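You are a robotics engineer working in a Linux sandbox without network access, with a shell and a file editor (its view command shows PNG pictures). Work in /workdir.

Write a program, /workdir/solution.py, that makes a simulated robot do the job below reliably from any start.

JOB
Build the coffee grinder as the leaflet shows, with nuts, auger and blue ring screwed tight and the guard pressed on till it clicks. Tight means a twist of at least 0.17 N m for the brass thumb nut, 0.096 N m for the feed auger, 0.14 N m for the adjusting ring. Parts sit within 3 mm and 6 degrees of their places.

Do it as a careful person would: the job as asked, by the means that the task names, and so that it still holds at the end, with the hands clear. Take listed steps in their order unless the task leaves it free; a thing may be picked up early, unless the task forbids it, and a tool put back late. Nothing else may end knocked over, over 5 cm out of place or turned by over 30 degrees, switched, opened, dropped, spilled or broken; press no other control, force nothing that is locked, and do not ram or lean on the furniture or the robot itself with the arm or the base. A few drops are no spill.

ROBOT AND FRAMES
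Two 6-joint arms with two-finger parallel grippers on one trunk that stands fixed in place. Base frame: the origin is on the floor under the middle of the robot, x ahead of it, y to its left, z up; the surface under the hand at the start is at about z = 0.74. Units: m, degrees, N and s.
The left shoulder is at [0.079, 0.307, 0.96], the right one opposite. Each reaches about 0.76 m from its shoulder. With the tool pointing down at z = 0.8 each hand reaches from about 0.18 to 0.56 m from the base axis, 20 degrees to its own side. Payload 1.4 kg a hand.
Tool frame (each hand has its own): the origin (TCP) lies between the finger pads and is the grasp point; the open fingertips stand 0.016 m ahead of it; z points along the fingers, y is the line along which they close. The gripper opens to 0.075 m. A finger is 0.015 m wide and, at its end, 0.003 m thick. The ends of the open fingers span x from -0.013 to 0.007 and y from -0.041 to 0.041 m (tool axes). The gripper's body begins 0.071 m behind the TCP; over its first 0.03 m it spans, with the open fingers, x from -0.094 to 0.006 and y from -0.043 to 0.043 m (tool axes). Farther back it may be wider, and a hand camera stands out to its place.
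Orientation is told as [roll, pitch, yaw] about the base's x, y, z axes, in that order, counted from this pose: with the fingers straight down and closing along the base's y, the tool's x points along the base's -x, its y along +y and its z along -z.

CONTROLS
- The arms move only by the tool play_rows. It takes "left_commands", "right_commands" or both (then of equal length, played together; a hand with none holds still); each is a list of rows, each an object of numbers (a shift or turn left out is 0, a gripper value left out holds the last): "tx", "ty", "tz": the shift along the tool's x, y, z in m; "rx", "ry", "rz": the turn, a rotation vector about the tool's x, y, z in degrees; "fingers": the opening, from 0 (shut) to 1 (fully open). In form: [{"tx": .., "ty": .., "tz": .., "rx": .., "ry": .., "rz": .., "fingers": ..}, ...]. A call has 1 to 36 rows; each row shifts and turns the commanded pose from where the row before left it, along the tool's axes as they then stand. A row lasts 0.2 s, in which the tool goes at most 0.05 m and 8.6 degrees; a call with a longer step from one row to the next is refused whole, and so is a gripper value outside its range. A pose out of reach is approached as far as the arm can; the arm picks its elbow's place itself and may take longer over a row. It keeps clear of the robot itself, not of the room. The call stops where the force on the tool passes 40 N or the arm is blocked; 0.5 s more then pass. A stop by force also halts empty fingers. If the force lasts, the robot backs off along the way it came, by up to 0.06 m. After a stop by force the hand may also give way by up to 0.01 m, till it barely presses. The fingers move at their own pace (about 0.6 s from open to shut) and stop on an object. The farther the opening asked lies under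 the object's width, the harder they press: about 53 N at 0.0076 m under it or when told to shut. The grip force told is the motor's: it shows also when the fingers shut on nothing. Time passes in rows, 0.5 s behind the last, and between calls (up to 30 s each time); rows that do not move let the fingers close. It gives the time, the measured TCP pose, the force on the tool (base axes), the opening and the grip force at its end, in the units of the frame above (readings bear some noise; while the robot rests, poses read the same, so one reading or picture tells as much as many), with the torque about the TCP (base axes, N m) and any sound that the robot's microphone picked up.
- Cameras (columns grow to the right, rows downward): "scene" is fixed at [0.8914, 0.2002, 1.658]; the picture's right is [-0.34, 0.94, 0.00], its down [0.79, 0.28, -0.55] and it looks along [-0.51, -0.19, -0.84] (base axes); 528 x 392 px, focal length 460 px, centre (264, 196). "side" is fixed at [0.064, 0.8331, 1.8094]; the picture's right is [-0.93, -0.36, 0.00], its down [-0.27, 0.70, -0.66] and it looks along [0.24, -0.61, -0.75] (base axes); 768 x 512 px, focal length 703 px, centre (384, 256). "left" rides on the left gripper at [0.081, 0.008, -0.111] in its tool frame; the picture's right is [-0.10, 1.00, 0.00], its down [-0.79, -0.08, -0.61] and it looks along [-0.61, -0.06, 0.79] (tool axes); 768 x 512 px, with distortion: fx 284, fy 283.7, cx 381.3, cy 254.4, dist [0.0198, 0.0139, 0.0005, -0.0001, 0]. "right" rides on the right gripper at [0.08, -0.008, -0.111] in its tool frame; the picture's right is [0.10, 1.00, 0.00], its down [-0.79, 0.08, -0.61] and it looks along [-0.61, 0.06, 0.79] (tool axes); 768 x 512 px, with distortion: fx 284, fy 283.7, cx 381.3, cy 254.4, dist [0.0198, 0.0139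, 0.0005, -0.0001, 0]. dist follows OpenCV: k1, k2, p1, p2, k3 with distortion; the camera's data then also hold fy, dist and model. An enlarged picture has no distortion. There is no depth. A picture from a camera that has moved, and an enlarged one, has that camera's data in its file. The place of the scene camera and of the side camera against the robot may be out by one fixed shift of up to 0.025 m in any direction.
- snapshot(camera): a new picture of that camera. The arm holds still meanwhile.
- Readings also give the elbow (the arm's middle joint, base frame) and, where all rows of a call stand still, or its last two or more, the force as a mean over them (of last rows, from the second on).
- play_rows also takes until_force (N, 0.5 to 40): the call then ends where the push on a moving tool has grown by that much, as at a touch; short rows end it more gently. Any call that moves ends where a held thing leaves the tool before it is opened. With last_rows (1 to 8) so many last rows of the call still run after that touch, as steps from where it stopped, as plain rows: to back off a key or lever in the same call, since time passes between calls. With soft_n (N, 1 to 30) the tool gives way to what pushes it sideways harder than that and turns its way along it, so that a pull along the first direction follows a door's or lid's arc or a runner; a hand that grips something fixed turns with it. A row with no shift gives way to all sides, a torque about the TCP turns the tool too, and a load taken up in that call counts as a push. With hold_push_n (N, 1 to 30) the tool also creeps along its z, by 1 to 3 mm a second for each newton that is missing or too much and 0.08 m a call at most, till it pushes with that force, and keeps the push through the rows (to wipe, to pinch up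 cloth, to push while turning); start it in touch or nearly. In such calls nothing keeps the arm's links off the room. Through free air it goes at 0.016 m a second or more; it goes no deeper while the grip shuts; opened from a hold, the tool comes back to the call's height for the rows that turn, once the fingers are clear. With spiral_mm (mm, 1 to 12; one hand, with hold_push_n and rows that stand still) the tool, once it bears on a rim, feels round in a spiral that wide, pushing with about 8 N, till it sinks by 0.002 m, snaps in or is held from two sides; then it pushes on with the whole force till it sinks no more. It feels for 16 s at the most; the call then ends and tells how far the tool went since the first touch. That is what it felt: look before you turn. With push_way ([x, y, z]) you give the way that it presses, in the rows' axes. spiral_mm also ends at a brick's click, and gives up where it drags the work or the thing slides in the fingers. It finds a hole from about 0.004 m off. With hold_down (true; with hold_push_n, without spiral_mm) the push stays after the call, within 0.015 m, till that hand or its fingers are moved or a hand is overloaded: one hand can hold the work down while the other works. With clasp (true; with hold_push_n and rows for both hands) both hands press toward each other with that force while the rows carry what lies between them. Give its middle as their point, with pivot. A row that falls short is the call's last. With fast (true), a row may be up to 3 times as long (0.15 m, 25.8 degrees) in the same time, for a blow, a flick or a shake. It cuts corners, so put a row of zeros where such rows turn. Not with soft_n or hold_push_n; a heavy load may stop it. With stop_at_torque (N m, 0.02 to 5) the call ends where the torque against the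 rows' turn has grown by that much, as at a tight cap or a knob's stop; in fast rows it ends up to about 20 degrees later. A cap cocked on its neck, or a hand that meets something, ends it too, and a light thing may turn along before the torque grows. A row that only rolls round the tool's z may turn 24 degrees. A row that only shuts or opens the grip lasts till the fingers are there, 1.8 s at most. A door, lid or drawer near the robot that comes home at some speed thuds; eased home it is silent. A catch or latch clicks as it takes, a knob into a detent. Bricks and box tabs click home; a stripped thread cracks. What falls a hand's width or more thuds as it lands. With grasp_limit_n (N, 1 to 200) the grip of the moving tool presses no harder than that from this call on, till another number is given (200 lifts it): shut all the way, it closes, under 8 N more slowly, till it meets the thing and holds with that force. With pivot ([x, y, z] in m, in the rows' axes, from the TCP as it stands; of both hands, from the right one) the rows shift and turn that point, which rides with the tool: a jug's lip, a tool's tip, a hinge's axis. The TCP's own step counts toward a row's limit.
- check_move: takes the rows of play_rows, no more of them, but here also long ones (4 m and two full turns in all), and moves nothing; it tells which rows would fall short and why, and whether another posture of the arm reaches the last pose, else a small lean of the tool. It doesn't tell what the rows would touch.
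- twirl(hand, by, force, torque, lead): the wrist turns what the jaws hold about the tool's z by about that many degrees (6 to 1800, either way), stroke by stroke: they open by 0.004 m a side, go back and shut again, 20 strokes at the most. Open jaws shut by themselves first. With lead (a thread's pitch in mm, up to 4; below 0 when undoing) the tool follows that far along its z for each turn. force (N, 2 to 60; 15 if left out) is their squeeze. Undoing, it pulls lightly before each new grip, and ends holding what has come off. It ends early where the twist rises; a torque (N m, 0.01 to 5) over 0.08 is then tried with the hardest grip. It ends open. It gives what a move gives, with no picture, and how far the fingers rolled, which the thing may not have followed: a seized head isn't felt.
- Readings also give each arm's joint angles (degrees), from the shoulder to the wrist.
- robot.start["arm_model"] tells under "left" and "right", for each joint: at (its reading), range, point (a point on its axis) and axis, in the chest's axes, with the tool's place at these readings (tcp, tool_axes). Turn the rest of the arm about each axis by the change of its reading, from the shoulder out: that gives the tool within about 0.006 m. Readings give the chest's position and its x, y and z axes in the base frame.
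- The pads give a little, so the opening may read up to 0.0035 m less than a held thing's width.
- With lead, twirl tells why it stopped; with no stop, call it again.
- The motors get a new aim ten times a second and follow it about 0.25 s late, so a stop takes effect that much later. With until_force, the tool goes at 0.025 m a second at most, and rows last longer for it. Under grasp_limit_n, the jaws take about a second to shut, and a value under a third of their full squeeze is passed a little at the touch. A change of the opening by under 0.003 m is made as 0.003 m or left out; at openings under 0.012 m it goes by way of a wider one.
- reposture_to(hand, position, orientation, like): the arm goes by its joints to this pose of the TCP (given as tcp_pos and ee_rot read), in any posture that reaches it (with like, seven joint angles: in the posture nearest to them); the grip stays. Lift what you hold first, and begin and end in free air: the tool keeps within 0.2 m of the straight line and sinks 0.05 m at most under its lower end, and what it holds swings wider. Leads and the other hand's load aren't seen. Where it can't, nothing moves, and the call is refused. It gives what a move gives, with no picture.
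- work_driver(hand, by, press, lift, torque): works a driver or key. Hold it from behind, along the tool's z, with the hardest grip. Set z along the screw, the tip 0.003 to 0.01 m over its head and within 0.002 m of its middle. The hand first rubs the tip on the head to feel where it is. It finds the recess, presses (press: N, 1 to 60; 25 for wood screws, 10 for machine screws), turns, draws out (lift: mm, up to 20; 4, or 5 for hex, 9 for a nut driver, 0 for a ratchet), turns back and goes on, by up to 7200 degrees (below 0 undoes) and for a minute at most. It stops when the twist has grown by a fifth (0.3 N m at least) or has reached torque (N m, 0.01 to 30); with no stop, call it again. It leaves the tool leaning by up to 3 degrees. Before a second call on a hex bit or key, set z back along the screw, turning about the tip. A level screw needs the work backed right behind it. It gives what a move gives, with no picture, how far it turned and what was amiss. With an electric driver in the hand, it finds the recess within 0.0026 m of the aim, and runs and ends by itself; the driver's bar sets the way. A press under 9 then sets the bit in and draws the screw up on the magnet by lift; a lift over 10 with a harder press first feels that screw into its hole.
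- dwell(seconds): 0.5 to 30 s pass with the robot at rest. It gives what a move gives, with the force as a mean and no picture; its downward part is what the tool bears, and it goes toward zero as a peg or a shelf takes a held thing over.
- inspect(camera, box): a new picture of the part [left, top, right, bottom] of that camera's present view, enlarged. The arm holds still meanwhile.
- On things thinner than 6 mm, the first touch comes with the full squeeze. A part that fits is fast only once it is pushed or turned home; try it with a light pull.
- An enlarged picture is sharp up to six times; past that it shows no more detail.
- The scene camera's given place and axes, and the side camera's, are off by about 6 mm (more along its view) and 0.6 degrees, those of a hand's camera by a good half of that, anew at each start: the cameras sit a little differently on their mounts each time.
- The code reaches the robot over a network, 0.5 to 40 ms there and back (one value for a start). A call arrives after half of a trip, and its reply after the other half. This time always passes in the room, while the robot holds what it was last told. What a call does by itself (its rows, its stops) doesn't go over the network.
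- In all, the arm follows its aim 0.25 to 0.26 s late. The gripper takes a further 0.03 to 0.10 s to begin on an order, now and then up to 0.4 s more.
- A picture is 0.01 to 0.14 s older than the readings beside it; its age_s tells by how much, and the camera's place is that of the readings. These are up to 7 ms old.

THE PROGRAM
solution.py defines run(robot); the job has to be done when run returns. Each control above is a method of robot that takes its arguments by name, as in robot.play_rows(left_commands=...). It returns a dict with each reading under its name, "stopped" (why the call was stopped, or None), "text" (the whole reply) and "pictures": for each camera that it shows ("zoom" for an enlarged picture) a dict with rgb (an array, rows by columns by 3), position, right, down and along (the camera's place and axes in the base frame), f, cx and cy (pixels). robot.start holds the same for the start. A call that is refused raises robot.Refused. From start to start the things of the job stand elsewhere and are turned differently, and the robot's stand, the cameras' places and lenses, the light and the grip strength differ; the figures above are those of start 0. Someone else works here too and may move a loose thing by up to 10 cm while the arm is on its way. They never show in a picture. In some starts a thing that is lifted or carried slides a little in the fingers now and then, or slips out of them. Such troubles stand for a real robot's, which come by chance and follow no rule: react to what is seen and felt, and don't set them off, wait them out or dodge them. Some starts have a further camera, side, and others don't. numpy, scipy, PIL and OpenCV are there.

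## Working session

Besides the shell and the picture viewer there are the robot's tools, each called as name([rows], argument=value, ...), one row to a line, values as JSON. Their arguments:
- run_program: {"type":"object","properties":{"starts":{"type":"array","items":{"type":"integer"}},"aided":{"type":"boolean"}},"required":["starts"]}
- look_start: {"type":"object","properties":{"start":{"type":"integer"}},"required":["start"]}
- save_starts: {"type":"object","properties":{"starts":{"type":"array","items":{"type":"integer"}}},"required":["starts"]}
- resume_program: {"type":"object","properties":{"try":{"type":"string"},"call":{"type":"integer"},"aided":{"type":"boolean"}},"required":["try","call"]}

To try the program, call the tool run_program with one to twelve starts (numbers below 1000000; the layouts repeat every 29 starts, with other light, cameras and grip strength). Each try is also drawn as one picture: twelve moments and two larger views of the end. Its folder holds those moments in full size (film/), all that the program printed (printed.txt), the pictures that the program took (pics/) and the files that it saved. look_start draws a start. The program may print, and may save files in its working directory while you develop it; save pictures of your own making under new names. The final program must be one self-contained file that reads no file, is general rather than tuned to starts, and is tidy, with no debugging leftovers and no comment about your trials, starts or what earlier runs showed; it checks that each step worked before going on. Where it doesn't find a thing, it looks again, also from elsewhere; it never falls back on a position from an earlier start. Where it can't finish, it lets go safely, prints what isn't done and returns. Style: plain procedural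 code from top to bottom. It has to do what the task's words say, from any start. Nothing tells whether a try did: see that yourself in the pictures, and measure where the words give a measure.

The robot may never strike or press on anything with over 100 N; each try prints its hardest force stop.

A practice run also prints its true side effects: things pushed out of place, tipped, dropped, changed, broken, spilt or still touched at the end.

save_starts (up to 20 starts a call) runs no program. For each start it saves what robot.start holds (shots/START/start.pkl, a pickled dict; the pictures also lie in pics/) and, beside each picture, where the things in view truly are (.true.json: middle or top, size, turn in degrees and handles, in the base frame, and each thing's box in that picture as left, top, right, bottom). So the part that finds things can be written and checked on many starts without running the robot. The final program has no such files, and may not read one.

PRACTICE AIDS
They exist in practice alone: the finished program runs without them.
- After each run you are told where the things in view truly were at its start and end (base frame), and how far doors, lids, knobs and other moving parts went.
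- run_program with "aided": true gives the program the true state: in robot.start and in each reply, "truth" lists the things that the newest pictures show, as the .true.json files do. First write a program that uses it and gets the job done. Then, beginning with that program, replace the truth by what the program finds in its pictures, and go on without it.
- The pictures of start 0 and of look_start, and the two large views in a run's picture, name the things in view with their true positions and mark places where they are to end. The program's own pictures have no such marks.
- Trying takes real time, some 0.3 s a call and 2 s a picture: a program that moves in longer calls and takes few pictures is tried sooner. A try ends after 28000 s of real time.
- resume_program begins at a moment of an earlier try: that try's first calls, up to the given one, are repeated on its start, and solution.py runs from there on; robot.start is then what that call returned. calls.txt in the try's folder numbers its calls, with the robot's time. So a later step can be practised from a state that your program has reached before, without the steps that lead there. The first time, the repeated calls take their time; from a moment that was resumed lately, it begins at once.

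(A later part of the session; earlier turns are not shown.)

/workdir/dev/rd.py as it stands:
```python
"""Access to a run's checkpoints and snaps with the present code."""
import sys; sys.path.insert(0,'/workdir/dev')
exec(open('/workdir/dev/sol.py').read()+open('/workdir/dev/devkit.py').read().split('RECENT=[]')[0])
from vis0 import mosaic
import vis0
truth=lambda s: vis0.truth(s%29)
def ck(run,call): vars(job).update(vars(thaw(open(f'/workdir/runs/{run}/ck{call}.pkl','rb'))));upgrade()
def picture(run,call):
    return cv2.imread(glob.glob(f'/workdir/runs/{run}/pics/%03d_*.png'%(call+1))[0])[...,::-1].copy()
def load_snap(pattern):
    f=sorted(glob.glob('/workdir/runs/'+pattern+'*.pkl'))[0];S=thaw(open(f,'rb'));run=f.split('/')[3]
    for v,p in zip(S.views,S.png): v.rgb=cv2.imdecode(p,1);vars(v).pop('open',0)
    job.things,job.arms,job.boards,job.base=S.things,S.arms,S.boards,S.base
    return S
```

```bash
cd /workdir; ls; ls src dev; wc -l src/*; diff -r /tmp/src_034a src
```

```text
dev
pics
runs
shots
solution.py
src
start0
tool_layouts.py
dev:
ba.py
build.py
cache
devkit.py
e1.py
ed.py
fitk.py
fitk2.py
fitk3.py
kin0.py
lg.sh
lib0.py
lib1.py
lm.pkl
logs.py
meas.py
mkboards.py
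mock.py
mv.py
ov.py
plot.py
rd.py
sfm.py
sol.py
src_old
st_en.py
st_hit.py
st_sc.py
st_screw.py
starts.json
surveys.py
t_a.py
t_abs.py
t_abs2.py
t_au.py
t_au2.py
t_au3.py
t_b.py
t_b2.py
t_bg.py
t_body.py
t_body2.py
t_c.py
t_cal.py
t_cl.py
t_cone.py
t_conf.py
t_d1.py
t_d2.py
t_d3.py
t_d4.py
t_e.py
t_f.py
t_f2.py
t_f3.py
t_f4.py
t_fa.py
t_fl.py
t_flex.py
t_fp.py
t_fq.py
t_gba.py
t_hd.py
t_hd2.py
t_hd3.py
t_hv.py
t_k.py
t_lag.py
t_lay.py
t_lb.py
t_lj.py
t_lm.py
t_ly.py
t_m.py
t_mo.py
t_o.py
t_p.py
t_p2.py
t_pe.py
t_q.py
t_q2.py
t_rc.py
t_rc2.py
t_rc3.py
t_rc4.py
t_s.py
t_s2.py
t_s3.py
t_s4.py
t_s5.py
t_s6.py
t_se.py
t_sh.py
t_sh2.py
t_sh3.py
t_sp.py
t_sp2.py
t_sp3.py
t_sp4.py
t_sp5.py
t_st.py
t_sv.py
t_sv2.py
t_sv3.py
t_sv4.py
t_v.py
t_v2.py
t_w.py
t_x.py
tri.py
vis0.py
x1.py
x2.py
x3.py
x4.py
x5.py
x6.py
x7.py
x8.py
x9.py

src:
00_head.py
10_geom.py
20_arm.py
25_move.py
30_cam.py
32_solid.py
34_fit.py
36_parts.py
40_calib.py
42_find.py
50_plan.py
60_look.py
70_work.py
80_job.py
    53 src/00_head.py
    92 src/10_geom.py
   117 src/20_arm.py
   133 src/25_move.py
    53 src/30_cam.py
   168 src/32_solid.py
   106 src/34_fit.py
   104 src/36_parts.py
    97 src/40_calib.py
   365 src/42_find.py
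   298 src/50_plan.py
   361 src/60_look.py
   326 src/70_work.py
   200 src/80_job.py
  2473 total
diff -r /tmp/src_034a/36_parts.py src/36_parts.py
40c40
<             [(0, 0, 17)], [(0, 0, 16, 20)], 61, tilts=[13])
---
>             [(0, 0, 17)], [(0, 0, 16, 20), (0, 0, 4.5, 60.2)], 61, tilts=[13])
89c89
<              [(0, 0, 90.3)], [(0, 0, 16, 16)], 6)
---
>              [(0, 0, 90.3)], [(0, 0, 16, 16), (0, 0, 4, 58.6)], 6)
100a101
> OVERTURNING = [GEAR, GUARD]
diff -r /tmp/src_034a/50_plan.py src/50_plan.py
225c225,226
<     """The best way to set a part down at goal. One that is tipped on the way may be let go aslant, a spring on either end."""
---
>     """The best way to set a part down at goal. One that is tipped on the way may be let go aslant, a spring on either end.
>     One that lies upside down is turned past its tipping point, a little over the ground, and falls the rest of the way."""
226a228,229
>     if item.kind in OVERTURNING and slant(home) - slant(goal) > 100 * DEG:
>         return plan(item, shifted(goal, UP * 60 * MM), slants=range(-14, 15))
277c280,281
<     lying = free_places(item, [yaw @ turn([0, np.pi / 2, 0]) for yaw in yaws], 0.34, zone) if fallen else []
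---
>     tipped = [home[:3, :3]] if kind in OVERTURNING else [yaw @ turn([0, np.pi / 2, 0]) for yaw in yaws]
>     lying = free_places(item, tipped, 0.34, zone) if fallen else []
diff -r /tmp/src_034a/60_look.py src/60_look.py
113a114,119
> def let_down(kind, pose, views, height):
>     """The pose moved along the line of sight until the part's lowest point is at that height."""
>     sight = np.mean([carried(pose, kind.middle) - view.pose[:3, 3] for view in views], 0)
>     return shifted(pose, sight * (height - carried(pose, kind.hull)[:, 2].min()) / sight[2])
> 
> 
119,122c125,126
<         sight, lift = np.mean([centre - view.pose[:3, 3] for view in views], 0), carried(poses[0], kind.middle) - centre
<         lowest = carried(poses[0], kind.hull)[:, 2].min() - lift[2]
<         poses = [shifted(poses[0], sight * (height - lowest) / sight[2] - lift)
<                  for height, side in ((TABLE, 1), (BOARD, -1)) if side * beside > -4 * MM]
---
>         pose = shifted(poses[0], centre - carried(poses[0], kind.middle))
>         poses = [let_down(kind, pose, views, height) for height, side in ((TABLE, 1), (BOARD, -1)) if side * beside > -4 * MM]
145a150,157
> def overturned(kind, found, views):
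>     """A fit of the part the other way up, resting on the ground."""
>     pose = found.pose @ turned(np.eye(4), [0, np.pi, 0], UP * kind.hull[:, 2].mean())
>     if kind in OVERTURNING:
>         pose = let_down(kind, pose, views, ground_height(pose[:3, 3]))
>     return at_rest(kind, best_fit(kind, [pose], views, fine_grains(kind), LYING_ANYHOW, slack=0.7 * MM), views)
> 
> 
161,163c173,175
<         flipped = best.pose @ turned(np.eye(4), [np.pi, 0, 0], UP * kind.hull[:, 2].mean())
<         flipped = at_rest(kind, best_fit(kind, [flipped], views, grains, LYING_ANYHOW, slack=0.7 * MM), views)
<         best = max(best, flipped, key=lambda guess: guess.score + bore_shade(kind, guess.pose, views))
---
>         best = max(best, overturned(kind, best, views), key=lambda guess: guess.score + bore_shade(kind, guess.pose, views))
>     elif kind in OVERTURNING and kind in job.fallen and best.score < 0.56:
>         best = max(best, overturned(kind, best, views), key=lambda guess: guess.score + 0.12 * guess.pose[2, 2] / 2)
diff -r /tmp/src_034a/80_job.py src/80_job.py
72a73
>                 job.fallen.append(item.kind)
174c175
<     job.things, job.fittings, job.lost, job.tours = [], [], [], 0
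---
>     job.things, job.fittings, job.lost, job.fallen, job.tours = [], [], [], [], 0
```

```bash
cd /workdir; cat src/50_plan*; cat dev/t_fp.py; cat dev/t_fq.py; cat dev/x6.py
```

```text
# ---------------------------------------------------------------- getting about

def things():
    held = [arm.held for arm in job.arms]
    return [item for item in job.things if item not in held]


def other(arm):
    return job.arms[arm is job.arms[0]]


def floor_under(points):
    """The height of the tallest thing within a finger's length of each point, the robot's own stand included."""
    floor = np.maximum(BOARD + 20 * MM, 0.84 - 6 * np.maximum(points[..., 0] - 0.15, 0))
    for item in things():
        top = (item.kind.hull[::5] @ item.pose[2, :3]).max() + item.pose[2, 3]
        floor = np.maximum(floor, top - 2 * np.maximum(flat_length(points - centre_of(item)) - item.kind.radius - 0.03, 0))
    return floor


def hand_points(arm, pose):
    points = gripper_corners(arm.opening)
    if arm.held:
        points = np.concatenate([points, carried(arm.held.grasp, arm.held.kind.hull[::15])])
    return carried(pose, points)


def headroom(arm, pose):
    points = hand_points(arm, pose)
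    return np.min(points[:, 2] - floor_under(points))


def arm_points(arm, joints):
    pose, points, _ = chain(arm, joints)
    return np.concatenate([hand_points(arm, pose), points[3:], [(points[2] + points[3]) / 2]])


def arms_apart(arm, joints, rival_joints):
    return np.linalg.norm(arm_points(arm, joints)[:, None] - arm_points(other(arm), rival_joints), axis=-1).min()


def park(arm):
    travel(arm, tool_pose([0.25, arm.side * 0.42, 0.95], 0), polite=False, pace=2)


def travel(arm, goal, opening=None, polite=True, pace=1):
    """Goes to a pose by the joints. The shoulder raises the hand over all that lies between, the elbow keeps it off the trunk."""
    start, end = true_joints(arm), nearest_joints(arm, [goal])[0]
    path = np.linspace(start, end, 9)
    for joints in path:
        for _ in range(20):
            pose, points, _ = chain(arm, joints)
            missing = 18 * MM - headroom(arm, pose)
            if missing > 2 * MM:
                joints[1] -= missing / flat_length(pose[:3, 3] - points[1])
            elif off_trunk(arm, pose) < 8 * MM:
                joints[2:4] += [-2 * DEG, 2 * DEG * (joints[3] < 75 * DEG)]
            else:
                break
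    if polite and min(arms_apart(arm, joints, true_joints(other(arm))) for joints in [*path, end]) < 0.09:
        park(other(arm))
    follow(arm, [*path, end], opening, learn=True, pace=pace)


def descend_to(arm, goal, opening=None):
    """Travels to a pose that lies among other things, the last of the way straight down."""
    missing = 18 * MM - headroom(arm, goal)
    travel(arm, shifted(goal, UP * missing * (missing > 6 * MM)), opening, pace=2 - 0.5 * bool(arm.held))
    if missing > 6 * MM:
        follow(arm, nearest_joints(arm, [shifted(goal, UP * height) for height in np.linspace(missing, 0, 5)[1:]]), learn=True)


def viewpoints(arm, point, yaw, distances, leans):
    """Poses with the fingers pointing at point, first those most nearly along yaw (from the arm's own bearing)."""
    for distance in distances:
        for share in (1, 0.7, 0.4, 0):
            for lean in leans:
                pose = tool_pose(point, bearing(arm, point) + share * yaw, lean * DEG) @ frame(None, -UP * distance)
                if postures(arm, pose)[1] > 0 and headroom(arm, pose) > 10 * MM:
                    yield pose


def viewpoint(arm, point, yaw, distance):
    for pose in viewpoints(arm, point, yaw, distance + np.array([0, 0.04, 0.09]), (20, 30, 10, 40, 0, 50, -10)):
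        return pose
    raise Failed("the %s hand finds no place to look from" % arm.name)


# ---------------------------------------------------------------- choosing grasps

SPINS = np.arange(0, 360, 5) * DEG
LEANS = np.arange(-180, 180, 5) * DEG
GRASP_TURNS = np.array([[tool_pose([0, 0, 0], spin, lean) for lean in LEANS] for spin in SPINS])
BITES = (7 * MM, 5 * MM, 3 * MM, 1.5 * MM)
SPARE = 9 * MM
HOVER = 5 * MM


def grasp_table(kind):
    """Tool poses in a part's axes by grip, spin and lean, and how little each is liked; the grips' widths."""
    table, widths, dislike = [], [], []
    for rank, grip in enumerate(kind.grips):
        askew = np.abs(GRASP_TURNS[..., 1, 1]) * (rank in kind.flat_grips)
        for bite in BITES:
            table.append(GRASP_TURNS.copy())
            table[-1][..., :3, 3] = grip[:3] - GRASP_TURNS[..., :3, 2] * (TIP - bite)
            widths.append(grip[3])
            dislike.append(2 * min(rank, 2) + 4 * MM / bite + 30 * askew)
    return np.array(table), widths, np.array(dislike)


def strain(arm, poses, width, rise, margin=0.0):
    """What it costs to stand at each pose and to rise from it; infinite where that can't be done."""
    cost = np.full(poses.shape[:-2], np.inf)
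    down = poses[..., 2, 2] < -0.4
    poses = poses[down]
    lowest = (poses[:, 2, :3] @ gripper_corners(width + SPARE).T + poses[:, 2, 3:]
             - np.tile([0, 0, 2, 8, 8, 8, 8, 8, 8, 8], 2) * MM).min(1)
    joints, room = postures(arm, poses)
    room = np.minimum(room, postures(arm, frame(None, UP * rise) @ poses)[1]) - margin
    lowest -= np.where(beside_boards(poses[:, :3, 3] + poses[:, :3, 2] * TIP) < -6 * MM, BOARD, TABLE)
    lean = np.arccos(np.clip(-poses[:, 2, 2], -1, 1))
    own = (lean / (30 * DEG)) ** 2 + (lean / (12 * DEG) - 1.8).clip(0, 1.6) ** 2 + ((joints[:, 4] - np.pi / 2) / (25 * DEG)) ** 2
    own += (joints[:, 5] / (80 * DEG)) ** 2 + 1.5 * np.exp(-room.clip(0) / (8 * DEG)) + 0.8 * poses[:, 2, 0]
    own += np.exp(-lowest.clip(0) / (2 * MM)) + 8 * (lowest < 0.5 * MM)
    cost[down] = np.where((room > 0) & (lowest > -0.7 * MM), own, np.inf)
    return cost


def cloud_near(point, skip):
    clouds = [carried(item.pose, item.kind.hull) for item in things() + job.fittings
              if item is not skip and flat_length(centre_of(item) - point) < 0.16 + item.kind.radius]
    rim = grid(point - 0.05, point + 0.05, 3 * MM, BOARD - 1 * MM).reshape(-1, 3)
    rim = rim[np.abs(beside_boards(rim) + 4 * MM) < 4 * MM]
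    cloud = np.concatenate(clouds + [rim, job.clutter[flat_length(job.clutter - point) < 0.16], [UP * 9]])
    return cloud[(flat_length(cloud - point) < 0.06) | (np.arange(len(cloud)) % 3 == 0)]


def room_at(pose, opening, cloud):
    return clearance([gripper(pose, opening)], cloud).min()


def cramp(pose, width, cloud, own):
    """What the nearness of other things adds to a pick's cost."""
    room = np.inf
    for rise, spare in ((0, SPARE), (0, 2 * MM), (8 * MM, SPARE), (22 * MM, SPARE)):
        at = shifted(pose, UP * rise)
        room = min(room, room_at(at, width + spare, own) + (1 if rise or spare == SPARE else 4) * MM)
        if room > 1.5 * MM:
            room = min(room, room_at(at, width + spare, cloud))
        if room < 1.5 * MM:
            return np.inf
    return 3 * np.exp(-(room - 1.5 * MM) / (1.5 * MM))


def stop_height(pose, width, cloud, most):
    """How far above its seat a part has to be let go for the fingers to keep clear."""
    def clear(stop):
        return all(room_at(shifted(pose, UP * (stop + rise)), width + spare, cloud) > 1 * MM
                   for rise, spare in ((0, 5 * MM), (0, 0), (6 * MM, 5 * MM), (20 * MM, 5 * MM)))

    if clear(0):
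        return 0.0
    if most <= 0 or not clear(most):
        return np.inf
    low, high = 0.0, most
    while high - low > 0.7 * MM:
        low, high = (low, (low + high) / 2) if clear((low + high) / 2) else ((low + high) / 2, high)
    return high


def plan_with(arm, item, goal, entry, slants, bound):
    """The arm's best way to take a thing to goal, which it may reach turned as its folds allow, and slanted."""
    kind, folds = item.kind, item.kind.folds or len(SPINS)
    table, widths, dislike = grasp_table(kind)
    picks, places = item.pose @ table, goal @ table
    pick = np.array([strain(arm, poses, width, 30 * MM) for poses, width in zip(picks, widths)]) + dislike
    if not np.isfinite(pick).any():
        return None
    place = np.array([strain(arm, poses, width, entry + 20 * MM, 3 * DEG) for poses, width in zip(places, widths)])
    for bad_arm, bad in item.refused:
        if bad_arm is arm:
            pick += 4 * (dot(picks[..., :3, 0], bad[:3, 0]) > 0.94)
    own, around, there = carried(item.pose, kind.hull), cloud_near(centre_of(item), item), cloud_near(goal[:3, 3], item)
    picked, stops, best = set(), {}, None
    for _ in range(1500):
        best_pick, best_place = [costs.reshape(len(table), folds, -1, len(LEANS)).min(1) for costs in (pick, place)]
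        total = np.array([best_pick + np.roll(best_place, -step, 2) + step ** 2 / 2 for step in slants])
        which, grip, spin, lean = np.unravel_index(total.argmin(), total.shape)
        if total.min() >= bound:
            break
        period, end_lean = len(SPINS) // folds, (lean + slants[which]) % len(LEANS)
        start = grip, spin + period * pick[grip, spin::period, lean].argmin(), lean
        end = grip, spin + period * place[grip, spin::period, end_lean].argmin(), end_lean
        before = pick[start] + place[end]
        if start not in picked:
            picked.add(start)
            pick[start] += cramp(picks[start], widths[grip], around, own)
        if end not in stops and np.isfinite(pick[start]):
            stops[end] = stop_height(places[end], widths[grip], there, entry - 3 * MM)
            place[end] += 1.2 * np.sqrt(stops[end] / (20 * MM))
        cost = total.min() + pick[start] + place[end] - before
        if cost < bound:
            bound = cost - 0.8
            best = Record(arm=arm, cost=cost, pick=picks[start], place=places[end], width=widths[grip],
                          stop=stops[end], grasp=inverse(table[start]))
    return best


def plan(item, goal, entry=0.0, slants=(0,)):
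    best = None
    for arm in sorted(job.arms, key=lambda arm: span(arm, centre_of(item))):
        if max(span(arm, centre_of(item)), span(arm, goal[:3, 3])) < 0.7 + item.kind.radius / 2:
            best = plan_with(arm, item, goal, entry, slants, best.cost if best else np.inf) or best
    return best


def cheapest(ways):
    return min(filter(None, ways), key=lambda way: way.cost, default=None)


def plan_move(item, goal):
    """The best way to set a part down at goal. One that is tipped on the way may be let go aslant, a spring on either end.
    One that lies upside down is turned past its tipping point, a little over the ground, and falls the rest of the way."""
    home, ways = item.pose, []
    if item.kind in OVERTURNING and slant(home) - slant(goal) > 100 * DEG:
        return plan(item, shifted(goal, UP * 60 * MM), slants=range(-14, 15))
    tipped = abs(slant(home) - slant(goal)) > 30 * DEG
    for flip in (0, np.pi) if slant(home) > 30 * DEG and item.kind is SPRING else (0,):
        item.pose = home @ turned(np.eye(4), [flip, 0, 0], item.kind.middle)
        ways.append(plan(item, goal, slants=range(-4, 5) if tipped else (0,)))
    item.pose = home
    return cheapest(ways)


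def free_room(skip, zone=None):
    """A map of the distance to the nearest other thing, and one of the distance to a step or the edge of the work area."""
    taken = np.zeros(job.table.shape, bool) if zone is None else zone.copy()
    for item in things() + job.fittings:
        if item is not skip:
            taken[cell_of(carried(item.pose, item.kind.hull))] = True
    beside = beside_boards(job.cells)
    even = (beside < 0) | ((beside > 4 * MM) & between_boards(job.cells) & (cv2.erode(job.table, np.ones((25, 25))) > 0))
    return [cv2.distanceTransform(np.uint8(mask), cv2.DIST_L2, 5) * 4 * MM for mask in (~taken, even)]


def cell_of(points):
    index = np.int32(np.rint((points - job.cells[0, 0])[..., :2] / (4 * MM)))
    return tuple(np.moveaxis(np.clip(index, 0, np.array(job.table.shape) - 1), -1, 0))


def free_places(item, turns, nearest, zone):
    """Poses, turned as given, in which a part could be set down: handy for either hand or for both."""
    kind, cells = item.kind, job.cells[::2, ::2].reshape(-1, 3)
    gap, even = free_room(item, zone)
    cells = cells[(gap[cell_of(cells)] > 14 * MM) & (even[cell_of(cells)] > 10 * MM) & (cells[:, 0] > nearest - 0.04)]
    spans = [np.maximum(flat_length(cells - arm.square[0]), nearest) for arm in job.arms]
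    poses = []
    for rotation in turns:
        hull = (kind.hull - kind.middle) @ rotation.T
        foot = hull[hull[:, 2] < hull[:, 2].min() + 0.5 * MM]
        room = gap[cell_of(cells[:, None] + hull[::len(hull) // 60 + 1])].min(1)
        fits = (room > 11 * MM) & (even[cell_of(cells[:, None] + foot[::len(foot) // 30 + 1])].min(1) > 7 * MM)
        dislike = 2.5 * np.maximum(30 * MM - room, 0) + 0.1 * flat_length(cells - centre_of(item))
        for k in {np.argmin(np.where(fits, cost + dislike, np.inf)) for cost in (*spans, np.maximum(*spans))}:
            if fits[k]:
                middle = np.array([*cells[k, :2], ground_height(cells[k]) - hull[:, 2].min()])
                poses.append(frame(rotation, middle - rotation @ kind.middle))
    return poses


def plan_staging(item, number, bound, zone=None):
    """The best way to set a part down somewhere else first, if all in all that costs less than bound.
    One that can't be stood up from where it lies is laid down more handily."""
    kind, home, best = item.kind, item.pose, None
    fallen, yaws = slant(home) > 30 * DEG, [turn(UP * yaw * DEG) for yaw in range(0, 360, 45)]
    standing = free_places(item, yaws[:{0: 1, 1: 8, 3: 3}[kind.folds]], 0.45 if fallen else 0.34, zone)
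    tipped = [home[:3, :3]] if kind in OVERTURNING else [yaw @ turn([0, np.pi / 2, 0]) for yaw in yaws]
    lying = free_places(item, tipped, 0.34, zone) if fallen else []
    for places in (standing, lying):
        options = []
        for pose in places:
            item.pose = pose
            if places is lying:
                onward = cheapest(plan_move(item, goal) for goal in standing)
            else:
                onward = plan(item, seat_of(kind, number), kind.entry) if zone is None else None
            options.append((onward.cost if onward else 30 + 10 * min(span(arm, pose[:3, 3]) for arm in job.arms), pose))
        item.pose = home
        for onward, pose in sorted(options, key=lambda option: option[0]):
            way = plan_move(item, pose) if onward + 1.5 < bound else None
            if way and onward + 1 + 0.3 * way.cost < bound:
                bound, best = onward + 1 + 0.3 * way.cost, way
        if np.isfinite(bound):
            break
    return best
from rd import *
ck('033_start259',73);job.fallen=[GEAR]
S=load_snap('033_start259/ov/154_');it=S.item;print(recognise(it,S.views,8*MM),slant(it.pose)/DEG,centre_of(it))
seat_of=lambda k,n: job.base.pose@k.seats[n]
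def lean(p): return '%d/%d'%(np.degrees(np.arccos(-p[2,2]))*np.sign(-p[2,0]),np.degrees(np.arcsin(p[2,1])))
def show(item):
    t=time.time();w=plan_staging(item,0,np.inf)
    if not w: print(item.kind.name,mm(centre_of(item)),'none %.0fs'%(time.time()-t));return
    end=w.place@w.grasp
    print(item.kind.name,mm(centre_of(item)),w.arm.name,'c%.0f'%w.cost,lean(w.pick),lean(w.place),'w%.0f'%(w.width/MM),'to',mm(end[:3,3]),'slant %.0f drop %.0f'%(slant(end)/DEG,(carried(end,item.kind.hull)[:,2].min()-ground_height(end[:3,3]))/MM),'%.0fs'%(time.time()-t),flush=True)
mm=lambda v: np.int32(np.rint(v/MM))
show(it)
home=it.pose
for kind in (GEAR,GUARD):
    item=parts_of(kind)[0];keep=item.pose
    for xy in ((0.33,0.17),(0.3,-0.05),(0.56,-0.03),(0.65,0.1)):
        if kind is not GEAR: it.pose=shifted(home,[0.2,0.3,0])
        item.pose=righted(kind,frame(turn([0,np.pi,0]),[*xy,0.76]));show(item)
        if kind is GUARD: q=frame(turn([0,2.53,0]),[*xy,0.76]);item.pose=shifted(q,-UP*rest_height(kind,q));show(item)
    item.pose=keep
from rd import *
ck('033_start259',73);job.fallen=[GEAR]
S=load_snap('033_start259/ov/154_');it=S.item;arm=job.arms[1]
table,widths,dis=grasp_table(GEAR)
print(gripper_corners(0.069)[:10]/MM)
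for xy in ((0.3,0.1),(0.36,0.1),(0.42,0.1),(0.48,0.1),(0.54,0.1)):
    p=righted(GEAR,frame(turn([0,np.pi,0]),[*xy,0.76]));o=[]
    for g in (4,7):
        c=strain(arm,p@table[g],widths[g],30*MM);L=wrap(LEANS[np.isfinite(c).any(0)]+np.pi,2*np.pi)/DEG;o.append((L.min().round(),L.max().round()) if len(L) else None)
    for lift in (45,60,75):
        q=frame(None,[*xy,0.74+lift*MM]);c=strain(arm,q@table[4],widths[4],20*MM,3*DEG);L=LEANS[np.isfinite(c).any(0)]/DEG;o.append((lift,L.min().round(),L.max().round()) if len(L) else None)
    print(xy,'span %.2f'%span(arm,np.array([*xy,0])),str(o).replace('np.float64',''))
import resource
def _rays(out,b,views):
    with open('survey%d.pkl'%job.robot.calls,'wb') as f: Pk(f).dump(Record(png=[cv2.imencode('.jpg',v.rgb,[1,97,cv2.IMWRITE_JPEG_SAMPLING_FACTOR,cv2.IMWRITE_JPEG_SAMPLING_FACTOR_444])[1] for v in views],views=views,arms=job.arms))
wrap_log('matched_rays',_rays)
STRIKES=[0,0]
def counted(name):
    f=globals()[name]
    def g(*a):
        if STRIKES[0]>=MOST or STRIKES[1]>=3*MOST: raise Timeout()
        STRIKES[0]+=1;STRIKES[1]+=1;out=f(*a);STRIKES[0]=0;STRIKES[1]-=1;return out
    globals()[name]=g
for n in ('fit_part','bring_base','survey'): counted(n)
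_run=run
def run(robot):
    global LIMIT,MOST
    LIMIT,MOST=7000,3
    try: _run(robot)
    except Timeout: say('GAVE UP',STRIKES)
    finally: say('cpu %.0f rss %d'%(time.process_time(),resource.getrusage(0).ru_maxrss/1024));finish()
```

```bash
cd /workdir; cp -r src /tmp/src_flip; cp /tmp/src_034a/*.py src/; nproc; free -g | head -2; for d in runs/031_* runs/033_*; do echo $d $(stat -c '%y' $d/log.txt | cut -c12-19) $(ls -tr --time-style=+%H:%M:%S -l $d/pics | sed -n 2p | awk '{print $6}') $(tail -1 $d/log.txt | cut -c1-80); done; cat dev/build.py; cat dev/devkit.py | head -120
```

```text
2
               total        used        free      shared  buff/cache   available
Mem:               3           0           3           0           0           3
runs/031_start148 20:07:00 00:00:00 1191 t1893 r3464 cpu 220 rss 269
runs/031_start169 20:01:33 00:00:00 979 t1561 r3085 cpu 206 rss 280
runs/031_start178 20:03:59 00:00:00 1055 t1645 r3229 cpu 195 rss 257
runs/031_start179 20:04:28 00:00:00 1032 t1564 r3258 cpu 191 rss 269
runs/031_start182 20:34:55 00:00:00 2019 t3086 r5140 cpu 392 rss 290
runs/031_start184 20:08:46 00:00:00 1255 t1914 r3618 cpu 213 rss 289
runs/031_start186 20:17:03 00:00:00 1384 t2000 r4014 cpu 213 rss 258
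runs/031_start188 20:02:55 00:00:00 1077 t1724 r3221 cpu 190 rss 249
runs/031_start189 20:06:12 00:00:00 1128 t1773 r3464 cpu 192 rss 271
runs/031_start193 20:04:43 00:00:00 1125 t1726 r3326 cpu 212 rss 257
runs/031_start195 20:03:52 00:00:00 1087 t1682 r3324 cpu 190 rss 261
runs/031_start202 19:21:49 00:00:00 301 t502 r802 cpu 96 rss 249
runs/033_start232 22:29:36 00:00:00 1057 t1719 r3294 cpu 306 rss 275
runs/033_start238 22:30:17 00:00:00 1160 t1833 r3222 cpu 311 rss 279
runs/033_start243 22:30:38 00:00:00 1035 t1732 r3358 cpu 323 rss 261
runs/033_start245 22:22:29 00:00:00 895 t1573 r2753 cpu 376 rss 257
runs/033_start248 22:34:26 00:00:00 1164 t1967 r3472 cpu 374 rss 289
runs/033_start249 22:33:16 00:00:00 1155 t1850 r3465 cpu 325 rss 292
runs/033_start250 23:13:45 00:00:00 2130 t4110 r5893 cpu 1153 rss 279
runs/033_start252 22:18:59 00:00:00 877 t1523 r2610 cpu 308 rss 281
runs/033_start254 22:43:09 00:00:00 1597 t2477 r3999 cpu 356 rss 291
runs/033_start255 22:29:55 00:00:00 1031 t1700 r3317 cpu 324 rss 255
runs/033_start258 22:28:07 00:00:00 1021 t1690 r3153 cpu 322 rss 257
runs/033_start259 21:45:17 00:00:00 178 t318 r636 cpu 92 rss 250
import sys,glob
src=''.join(open(f).read() for f in sorted(glob.glob('/workdir/src/*.py')))
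open('/workdir/dev/sol.py','w').write(src)
if len(sys.argv)>1:
    extra=''.join('\n'+open('/workdir/dev/'+a).read() for a in sys.argv[1:] if a!='final')
    open('/workdir/solution.py','w').write(src.rstrip('\n')+'\n'+extra)

import re, pickle, time, sys, os, glob, json, functools, traceback
np.set_printoptions(precision=2,suppress=True,linewidth=170)
KINDS={k.name:k for k in [TRAY,BASE,PEG,REST]+LEAFLET}
def start_number(): return int(os.getcwd().split('start')[-1].split('_')[0])
TRUE=[]
class Proxy:
    def __init__(s,robot,calls=0): s.r=robot;s.keys=set();s.calls=calls;s.Refused=robot.Refused;s.start=robot.start
    def __getattr__(s,name):
        def call(**k):
            out=getattr(s.r,name)(**k);s.calls+=1
            if out.get('truth'): TRUE[:]=out['truth']
            if 'clock' in out:
                odd=[l for l in out['text'].split('\n') if not any(l.startswith(w) for w in ('clock','left_','right_','chest'))and l.strip()]
                keys=set(out)-s.keys;s.keys|=keys
                if keys: say('NEW KEYS',{k:out[k] for k in keys if k not in ('pictures','truth','text')})
                shapes={re.sub(r'[-0-9.]+','#',l) for l in odd}-s.keys;s.keys|=shapes
                if out['stopped'] or shapes or any(w in out['text'] for w in ('click','thud','crack','reach','sound')): say('  !!',out['stopped'],*[l[:300] for l in odd])
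            return out
        return call
T0=time.time()
LOGF=open('log.txt','w') if 'start' in os.getcwd() else sys.stdout
def say(*a):
    if not hasattr(job,'reply'): return
    if any(w in str(a[0]) for w in ('FAILED','GAVE','cpu')) and LOGF is not sys.stdout: print(job.robot.calls,*[str(x)[:100] for x in a[:4]])
    print('%d t%.0f r%.0f'%(job.robot.calls,job.reply['clock'],time.time()-T0),*a,flush=True,file=LOGF)
class Pk(pickle.Pickler):
    def persistent_id(s,o):
        if isinstance(o,Record) and KINDS.get(getattr(o,'name',0)) is o: return ('kind',o.name)
        if isinstance(o,Proxy) or (isinstance(o,np.ndarray) and o.ndim>=2 and o.shape[:2]==(512,768)): return ('none',0)
    def reducer_override(s,o):
        return (dict,(),None,None,iter([('__rec',1),*vars(o).items()])) if isinstance(o,Record) else NotImplemented
class Un(pickle.Unpickler):
    def persistent_load(s,p): return KINDS[p[1]] if p[0]=='kind' else None
def revive(o,memo):
    if id(o) in memo: return memo[id(o)]
    if isinstance(o,dict) and o.get('__rec'):
        r=memo[id(o)]=Record();vars(r).update({k:revive(v,memo) for k,v in o.items() if k!='__rec'});return r
    if isinstance(o,(list,tuple)): return type(o)(revive(v,memo) for v in o)
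    if isinstance(o,dict): return {k:revive(v,memo) for k,v in o.items()}
    return o
def thaw(f): raw=Un(f).load();return revive(raw,{})
def checkpoint(tag=''):
    job.reply={k:v for k,v in job.reply.items() if k!='pictures'}
    with open('ck%d.pkl'%job.robot.calls,'wb') as f: Pk(f).dump(job)
    say('CHECKPOINT',tag)
def upgrade():
    for o,d in [(job,dict(tours=1,fallen=[],clicked=False,base_lost=False,clutter=np.zeros((0,3))))]+[(a,dict(push=np.zeros(3),width=0.0,wariness=0.0)) for a in job.arms]+[(i,dict(rating=0.5)) for i in job.things]:
        for k,v in d.items(): vars(o).setdefault(k,v)
    if hasattr(job,'fittings'): return
    job.boards.sort(key=lambda b:b.pose[1,3]);job.lost=[];job.tours=1;job.random=np.random.default_rng(1)
    job.fittings=[thing(k,b.pose@frame(None,np.array([x,y,8])*MM)) for b,f in zip(job.boards,BOARD_FITTINGS) for k,x,y in f]
    for a in job.arms: a.lag=LAG.copy()
def restore(robot,run,call):
    vars(job).update(vars(thaw(open(f'/workdir/runs/{run}/ck{call}.pkl','rb'))));job.robot=Proxy(robot,call)
    upgrade()
    for a in job.arms: a.lag=a.lag if a.lag.ndim==2 else LAG.copy();anchor(a)
def mm(v): return np.round(np.asarray(v)/MM,1)
def rel(P,Q):
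    e=inverse(Q)@P;return '%s tilt %.1f spin %.1f'%(mm(e[:3,3]),slant(e)/DEG,heading(e[:,0])/DEG)
def describe(P):
    if P is None: return 'NONE'
    f=lambda T:'l%d r%d y%d'%(np.arcsin(-T[2,0])/DEG,np.arcsin(T[2,1])/DEG,wrap(heading(-T[:,0])-bearing(P.arm,T[:3,3]))/DEG)
    return '%s c%.1f [%s]->[%s] stop %.0f w%.0f g%s'%(P.arm.name[0],P.cost,f(P.pick),f(P.place),P.stop/MM,P.width/MM,np.round(P.grasp[:3,3]/MM))
def state(a): return 'F %s T %s open %.1f grip %.0f'%(a.force,a.torque,a.opening/MM,job.reply[a.name+'_grip_force'])
def wrap_log(name,after,before=None):
    f=globals()[name]
    @functools.wraps(f)
    def g(*a,**k):
        b=before(*a,**k) if before else None
        out=f(*a,**k);after(out,b,*a,**k);return out
    globals()[name]=g
def draw(view,groups,size=384):
    im=(255*(view.rgb/255.)**0.7).astype(np.uint8)
    for solids,cover,col in groups:
        p,w=outline(solids,view.pose[:3,3],1.2*MM,cover)
        for q in pixels_of(view,p): cv2.circle(im,tuple(np.int32(np.clip(q,-5000,5000)*16)),20,col,-1,cv2.LINE_AA,4)
    return im
RECENT=[]
def _view(out,b,*a,**k):
    out.call=job.robot.calls;RECENT.append(out);del RECENT[:-3]
wrap_log('make_view',_view)
def snap(tag,n,item,pose,others=True):
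    views=RECENT[-n:];own=placed(item.kind.solids,pose);rest=solids_of([i for i in built() if i is not item]) if others else []
    hands=[gripper(hand_pose(a),a.opening) for a in job.arms] if others else []
    ims=[draw(v,[(own,rest+hands,(255,0,0))]+([(rest,own+hands,(0,255,255))] if rest else [])) for v in views]
    os.makedirs('ov',exist_ok=True);name='ov/%03d_%s_%s'%(job.robot.calls,tag,item.kind.name.replace(' ','')[-8:])
    cv2.imwrite(name+'.jpg',np.hstack(ims)[...,::-1],[1,88])
    with open(name+'.pkl','wb') as f: Pk(f).dump(Record(png=[cv2.imencode('.jpg',v.rgb,[1,97,cv2.IMWRITE_JPEG_SAMPLING_FACTOR,cv2.IMWRITE_JPEG_SAMPLING_FACTOR_444])[1] for v in views],views=views,item=item,pose=pose,things=job.things,arms=job.arms,boards=job.boards,base=job.base))
def _study(out,b,item): say('study',item.kind.name,'%.2f'%out,'moved',mm(centre_of(item)-b),'at',mm(centre_of(item)),'tilt %.0f'%(slant(item.pose)/DEG));snap('study',2,item,item.pose,False)
wrap_log('study',_study,lambda item:centre_of(item))
def _held(out,b,arm,*a):
    it=arm.held;say(' held %.2f'%out,'views',np.array([v.score for v in RECENT[-2:]]),'grasp change',mm(it.grasp[:3,3]-b[0][:3,3]),turn_vector(it.grasp[:3,:3]@b[0][:3,:3].T)/DEG,'base',rel(job.base.pose,b[1]));snap('held',2,it,hand_pose(arm)@it.grasp)
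wrap_log('sight_held',_held,lambda arm,*a:(arm.held.grasp.copy(),job.base.pose.copy()))
def _seated(out,b,arm,item,*a):
    s=min(item.kind.seats,key=lambda s:norm((s-item.seat)[:3,3]));say(' seated',item.kind.name,'h %.1f sc %.2f'%(out[0]/MM,out[1]),np.array([v.score for v in RECENT[-2:]]),rel(item.seat,s),true_rel(item));snap('seat',2,item,item.pose)
wrap_log('sight_seated',_seated)
def _settle(out,b,arm,goal,point,*a,**k):
    e=pose_error(goal@frame(None,point),hand_pose(arm)@frame(None,point));say('  settle %d moves'%(job.robot.calls-b[0]),'from',mm(b[1][:3]),'to %.1f'%out,mm(e[:3]),e[3:]/DEG)
wrap_log('settle',_settle,lambda arm,goal,point,*a,**k:(job.robot.calls,pose_error(goal@frame(None,point),hand_pose(arm)@frame(None,point))))
def _sink(out,b,arm,point,depth,*a,**k): say('  sink',mm(depth),'went',mm(carried(hand_pose(arm),point)-b),state(arm))
wrap_log('sink',_sink,lambda arm,point,*a,**k:carried(hand_pose(arm),point))
wrap_log('set_fingers',lambda out,b,arm,o,*a,**k: o==0 and say('  shut',state(arm)))
wrap_log('take',lambda *a:0,lambda item,way:say('take',item.kind.name,describe(way),'to',np.int32(way.place[:3,3]/MM)))
wrap_log('on_pin',lambda out,b,arm:say('  on pin',out,[round(norm((chain(arm,m[4])[0]-chain(arm,MOVES[b][2][1])[0])[:2,3])/MM,1) for m in MOVES[b:]]),lambda arm:len(MOVES))
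MOVES=[]
def _send(out,b,arm,aims,*a,**k): MOVES.append((job.robot.calls,arm.name,b,arm.aim.copy(),arm.joints.copy(),arm.force,arm.torque,arm.opening,arm.held and arm.held.kind.name))
wrap_log('send',_send,lambda arm,*a,**k:(arm.aim.copy(),arm.joints.copy()))
def finish(): pickle.dump(MOVES,open('moves.pkl','wb'))
def _survey(out,b):
    for a in job.arms: say(a.name,a.offset/DEG,turn_vector(a.stand[:3,:3])/DEG,'lag',(a.lag/DEG).ravel())
    say(*['%s %s t%d r%.2f;'%(i.kind.name,np.int32(centre_of(i)/MM),slant(i.pose)/DEG,getattr(i,'rating',0)) for i in job.things])
wrap_log('survey',_survey)

def true_rel(item,pose=None):
    B=[t for t in TRUE if t['name']==BASE.name];T=[t for t in TRUE if t['name']==item.kind.name]
    if not B or not T: return ''
    b=frame(turn(UP*B[0]['yaw']*DEG),[*B[0]['centre'][:2],TABLE]);own=carried(inverse(job.base.pose),carried(item.pose if pose is None else pose,item.kind.middle))
    t=min(T,key=lambda t:norm(carried(inverse(b),t['centre'])-own));c=carried(inverse(b),t['centre'])
    return '| TRUE %s z %.0f-%.0f tilt %s yaw %.0f'%(mm(c[:2]),*(np.array(t['foot_top_z'])-TABLE)/MM,t['tilt'],wrap((t['yaw']-B[0]['yaw'])*DEG)/DEG)
```

```bash
cd /workdir; cat src/80_job.py
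```

```text
# ---------------------------------------------------------------- the job

def locate(kind, number):
    """The handiest loose part of a kind, freshly looked at."""
    for attempt in range(6):
        items = [item for item in loose() if item.kind is kind]
        if items:
            item = min(items, key=lambda item: slant(item.pose) + norm((item.pose - seat_of(kind, number))[:3, 3]))
            before = thing(kind, item.pose)
            if study(item) > 0.27 - 0.02 * attempt + 0.04 * min(len(item.refused), 2):
                return item
            job.things.remove(item)
            job.lost.append(before)
        near = items and flat_length(centre_of(before) - job.base.pose[:3, 3]) < 0.16
        item = find_perched(kind) if near or attempt else None
        if item:
            return item
        search(kind)
    raise Failed("the %s isn't found" % kind.name)


def stage(item, way):
    take(item, way)
    set_down(way.arm, way.place @ way.grasp)
    item.refused = []


def make_room(item):
    """Sets aside a neighbour that is in the fingers' way, or else draws the part itself into the open."""
    centre = centre_of(item)
    for neighbour in loose():
        if neighbour is not item and covered(neighbour, centre, extent(item.kind) + 10 * MM) and study(neighbour) > 0.38:
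            way = plan_staging(neighbour, 0, np.inf, flat_length(job.cells - centre) < 45 * MM)
            if way:
                return stage(neighbour, way)
    nudge(item)


def fetch(kind, number):
    """Takes a part in a grasp that suits its place, setting it down on the way where that helps."""
    for stagings in range(5):
        item = locate(kind, number)
        way = plan(item, seat_of(kind, number), kind.entry)
        cost = way.cost - 2 * stagings if way else np.inf
        detour = plan_staging(item, number, cost) if cost > 3.5 else None
        if detour:
            stage(item, detour)
        elif way:
            take(item, way)
            return way
        elif item.score < 0.45:
            job.lost.append(thing(kind, item.pose))
            search(kind)
        elif stagings % 2:
            make_room(item)
    raise Failed("no hand can bring the %s to its place" % kind.name)


def recover():
    """Puts back what a hand still holds and gets the hands clear of the work."""
    for arm in job.arms:
        item = arm.held
        if item and item is not job.base and arm.opening > arm.grip_width - 3 * MM:
            rise(arm)
            set_down(arm, item.home)
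        elif item or headroom(arm, hand_pose(arm)) < 8 * MM:
            arm.width = max(arm.width * bool(item), arm.opening)
            if item:
                let_go(arm)
                item.pose = righted(item.kind, item.pose)
            set_fingers(arm, arm.width + 5 * MM)
            withdraw(arm)


def persist(step, *arguments):
    """Tries a step again and again, clearing up after each mishap."""
    for arm in job.arms:
        arm.wariness = 0.0
    for _ in range(7):
        try:
            recover()
            if job.base_lost:
                search(BASE)
            return step(*arguments)
        except (Failed, job.robot.Refused, ValueError, IndexError, ArithmeticError, cv2.error) as mishap:
            print("Trying again:", mishap)
    raise Failed("the tries are used up")


def base_goal():
    """The spot in the lane between the boards where both arms can work on the base, and the ground it sweeps on the way."""
    start, beside = job.base.pose[:3, 3], beside_boards(job.cells)
    inland = cv2.distanceTransform(job.table, cv2.DIST_L2, 5) * 4 * MM
    lane = (inland > 0.105) & between_boards(job.cells) & (beside > 0.105) & (beside < 0.2)
    lane &= (job.cells[..., 0] > 0.385) & (job.cells[..., 0] < start[0])
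    reach = sum(np.maximum(flat_length(job.cells - arm.square[0]), 0.43) for arm in job.arms) / 2
    cost = reach + 3 * np.maximum(BASE.radius + 20 * MM - beside, 0) + 0.15 * flat_length(job.cells - start)
    best = np.unravel_index(np.where(lane, cost, np.inf).argmin(), cost.shape)
    goal = np.array([*job.cells[best][:2], TABLE])
    if not lane[best] or np.mean([max(span(arm, start), 0.45) for arm in job.arms]) < reach[best] + 0.035:
        return None, None
    along = np.clip(dot((job.cells - start)[..., :2], (goal - start)[:2]) / flat_length(goal - start) ** 2, 0, 1)
    return goal, flat_length(job.cells - start - along[..., None] * (goal - start)) < BASE.radius + 6 * MM


def drag(goal):
    """Draws the base over the table by its shaft."""
    way = plan(job.base, shifted(job.base.pose, (goal - job.base.pose[:3, 3]) * [1, 1, 0]))
    if way is None:
        return
    take(job.base, way)
    job.base_lost = True
    arm, shaft = way.arm, carried(job.base.grasp, BASE.grips[0, :3])
    start = hand_pose(arm)
    whole = (goal - carried(start, shaft)) * [1, 1, 0]
    for _ in range(12):
        done = dot(carried(hand_pose(arm), shaft) - carried(start, shaft), unit(whole))
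        if done > norm(whole) - 12 * MM:
            break
        glide(arm, shifted(start, unit(whole) * min(done + 35 * MM, norm(whole))), push=unit(whole) * 11)
    let_go(arm)
    withdraw(arm)
    job.base.pose = frame(None, [*carried(job.base.pose, BASE.grips[0, :3])[:2], TABLE])
    study_base()


def bring_base():
    """Draws the base into good reach of both arms, after clearing its way."""
    goal, zone = base_goal()
    if goal is None:
        return
    for item in sorted(loose(), key=lambda item: -item.kind.radius):
        if zone[cell_of(carried(item.pose, item.kind.hull))].any():
            if study(item) < 0.25:
                job.lost.append(thing(item.kind, item.pose))
                search(item.kind)
                raise Failed("the %s isn't where it was" % item.kind.name)
            way = plan_staging(item, 0, np.inf, zone)
            if way:
                stage(item, way)
    study_base()
    drag(goal)


def fit_part(kind, number):
    """Puts one part on, unless it is on already, and screws or presses it home."""
    seat = seat_of(kind, number)
    on = [item for item in built() if item.kind is kind and flat_length((item.pose - seat)[:3, 3]) < 10 * MM]
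    if on:
        item, arm = on[0], min(job.arms, key=lambda arm: span(arm, seat[:3, 3]))
        travel(arm, viewpoint(arm, seat[:3, 3] + kind.middle, 0, 0.07), OPEN)
        watch(arm, seat[:3, 3])
        height = confirm(arm, item, number, kind.entry)
    else:
        way = fetch(kind, number)
        item = way.arm.held
        height = put_on(way, number)
    tried = []
    if kind.tight:
        height = screw(item, number)
    while kind.push and len(tried) < 2 and (height > 2 * MM or kind is GUARD and not job.clicked):
        height = press(item, number, height, tried)
    if abs(height) > 3.5 * MM and kind is not SPRING or kind is GUARD and not job.clicked:
        raise Failed("the %s isn't home" % kind.name)


def start_up(robot):
    job.robot, job.random = robot, np.random.default_rng(1)
    job.arms = [make_arm(name, robot.start) for name in ("right", "left")]
    job.base = thing(BASE, np.eye(4))
    job.base.seat = np.eye(4)
    job.things, job.fittings, job.lost, job.tours = [], [], [], 0
    job.clicked, job.base_lost = False, False
    take_readings(robot.start)
    for arm in job.arms:
        arm.lens = make_view(arm, robot.start["pictures"][arm.name])
    for arm in job.arms:
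        anchor(arm)


def run(robot):
    start_up(robot)
    steps = [(kind, number) for kind in LEAFLET for number in range(len(kind.seats))]
    try:
        persist(survey)
        persist(bring_base)
        while steps:
            persist(fit_part, *steps[0])
            steps.pop(0)
    except Failed:
        print("Not done:", ", ".join(kind.name for kind, _ in steps))
    try:
        persist(lambda: [park(arm) for arm in job.arms])
    except Failed:
        print("The hands could not be parked.")
    if not steps:
        print("The grinder is built.")
```

```bash
cd /workdir; sed -i 's/LIMIT,MOST=7000,3/LIMIT,MOST=4300,6/' dev/x6.py; python3 dev/build.py devkit.py x6.py; python3 -c "import ast;ast.parse(open('solution.py').read())"; grep -n "LIMIT" dev/devkit.py; cd dev; time (NOCHECK=1 timeout 200 python3 mock.py 13 | tail -5); rm -rf /tmp/src_034; cp -r /workdir/src /tmp/src_034; df -h /workdir | tail -1
```

```text
147:LIMIT=9e9
151:        if time.time()-T0>LIMIT: raise Timeout()
/dev/vda        252G   17G   65G  21% /
Traceback (most recent call last):
  File "/workdir/dev/mock.py", line 114, in <module>
    for s in map(int,sys.argv[1:]): main(s)
                                    ~~~~^^^
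  File "/workdir/dev/mock.py", line 102, in main
    run(R)
    ~~~^^^
  File "<string>", line 2446, in run
  File "<string>", line 2342, in persist
  File "/workdir/dev/mock.py", line 99, in g
    try: return f(*a)
                ~^^^^
  File "<string>", line 2413, in fit_part
  File "<string>", line 2300, in fetch
  File "<string>", line 2268, in locate
  File "<string>", line 1667, in study
TypeError: recognise() takes 2 positional arguments but 3 were given

real	0m2.357s
user	0m2.405s
sys	0m0.160s
```

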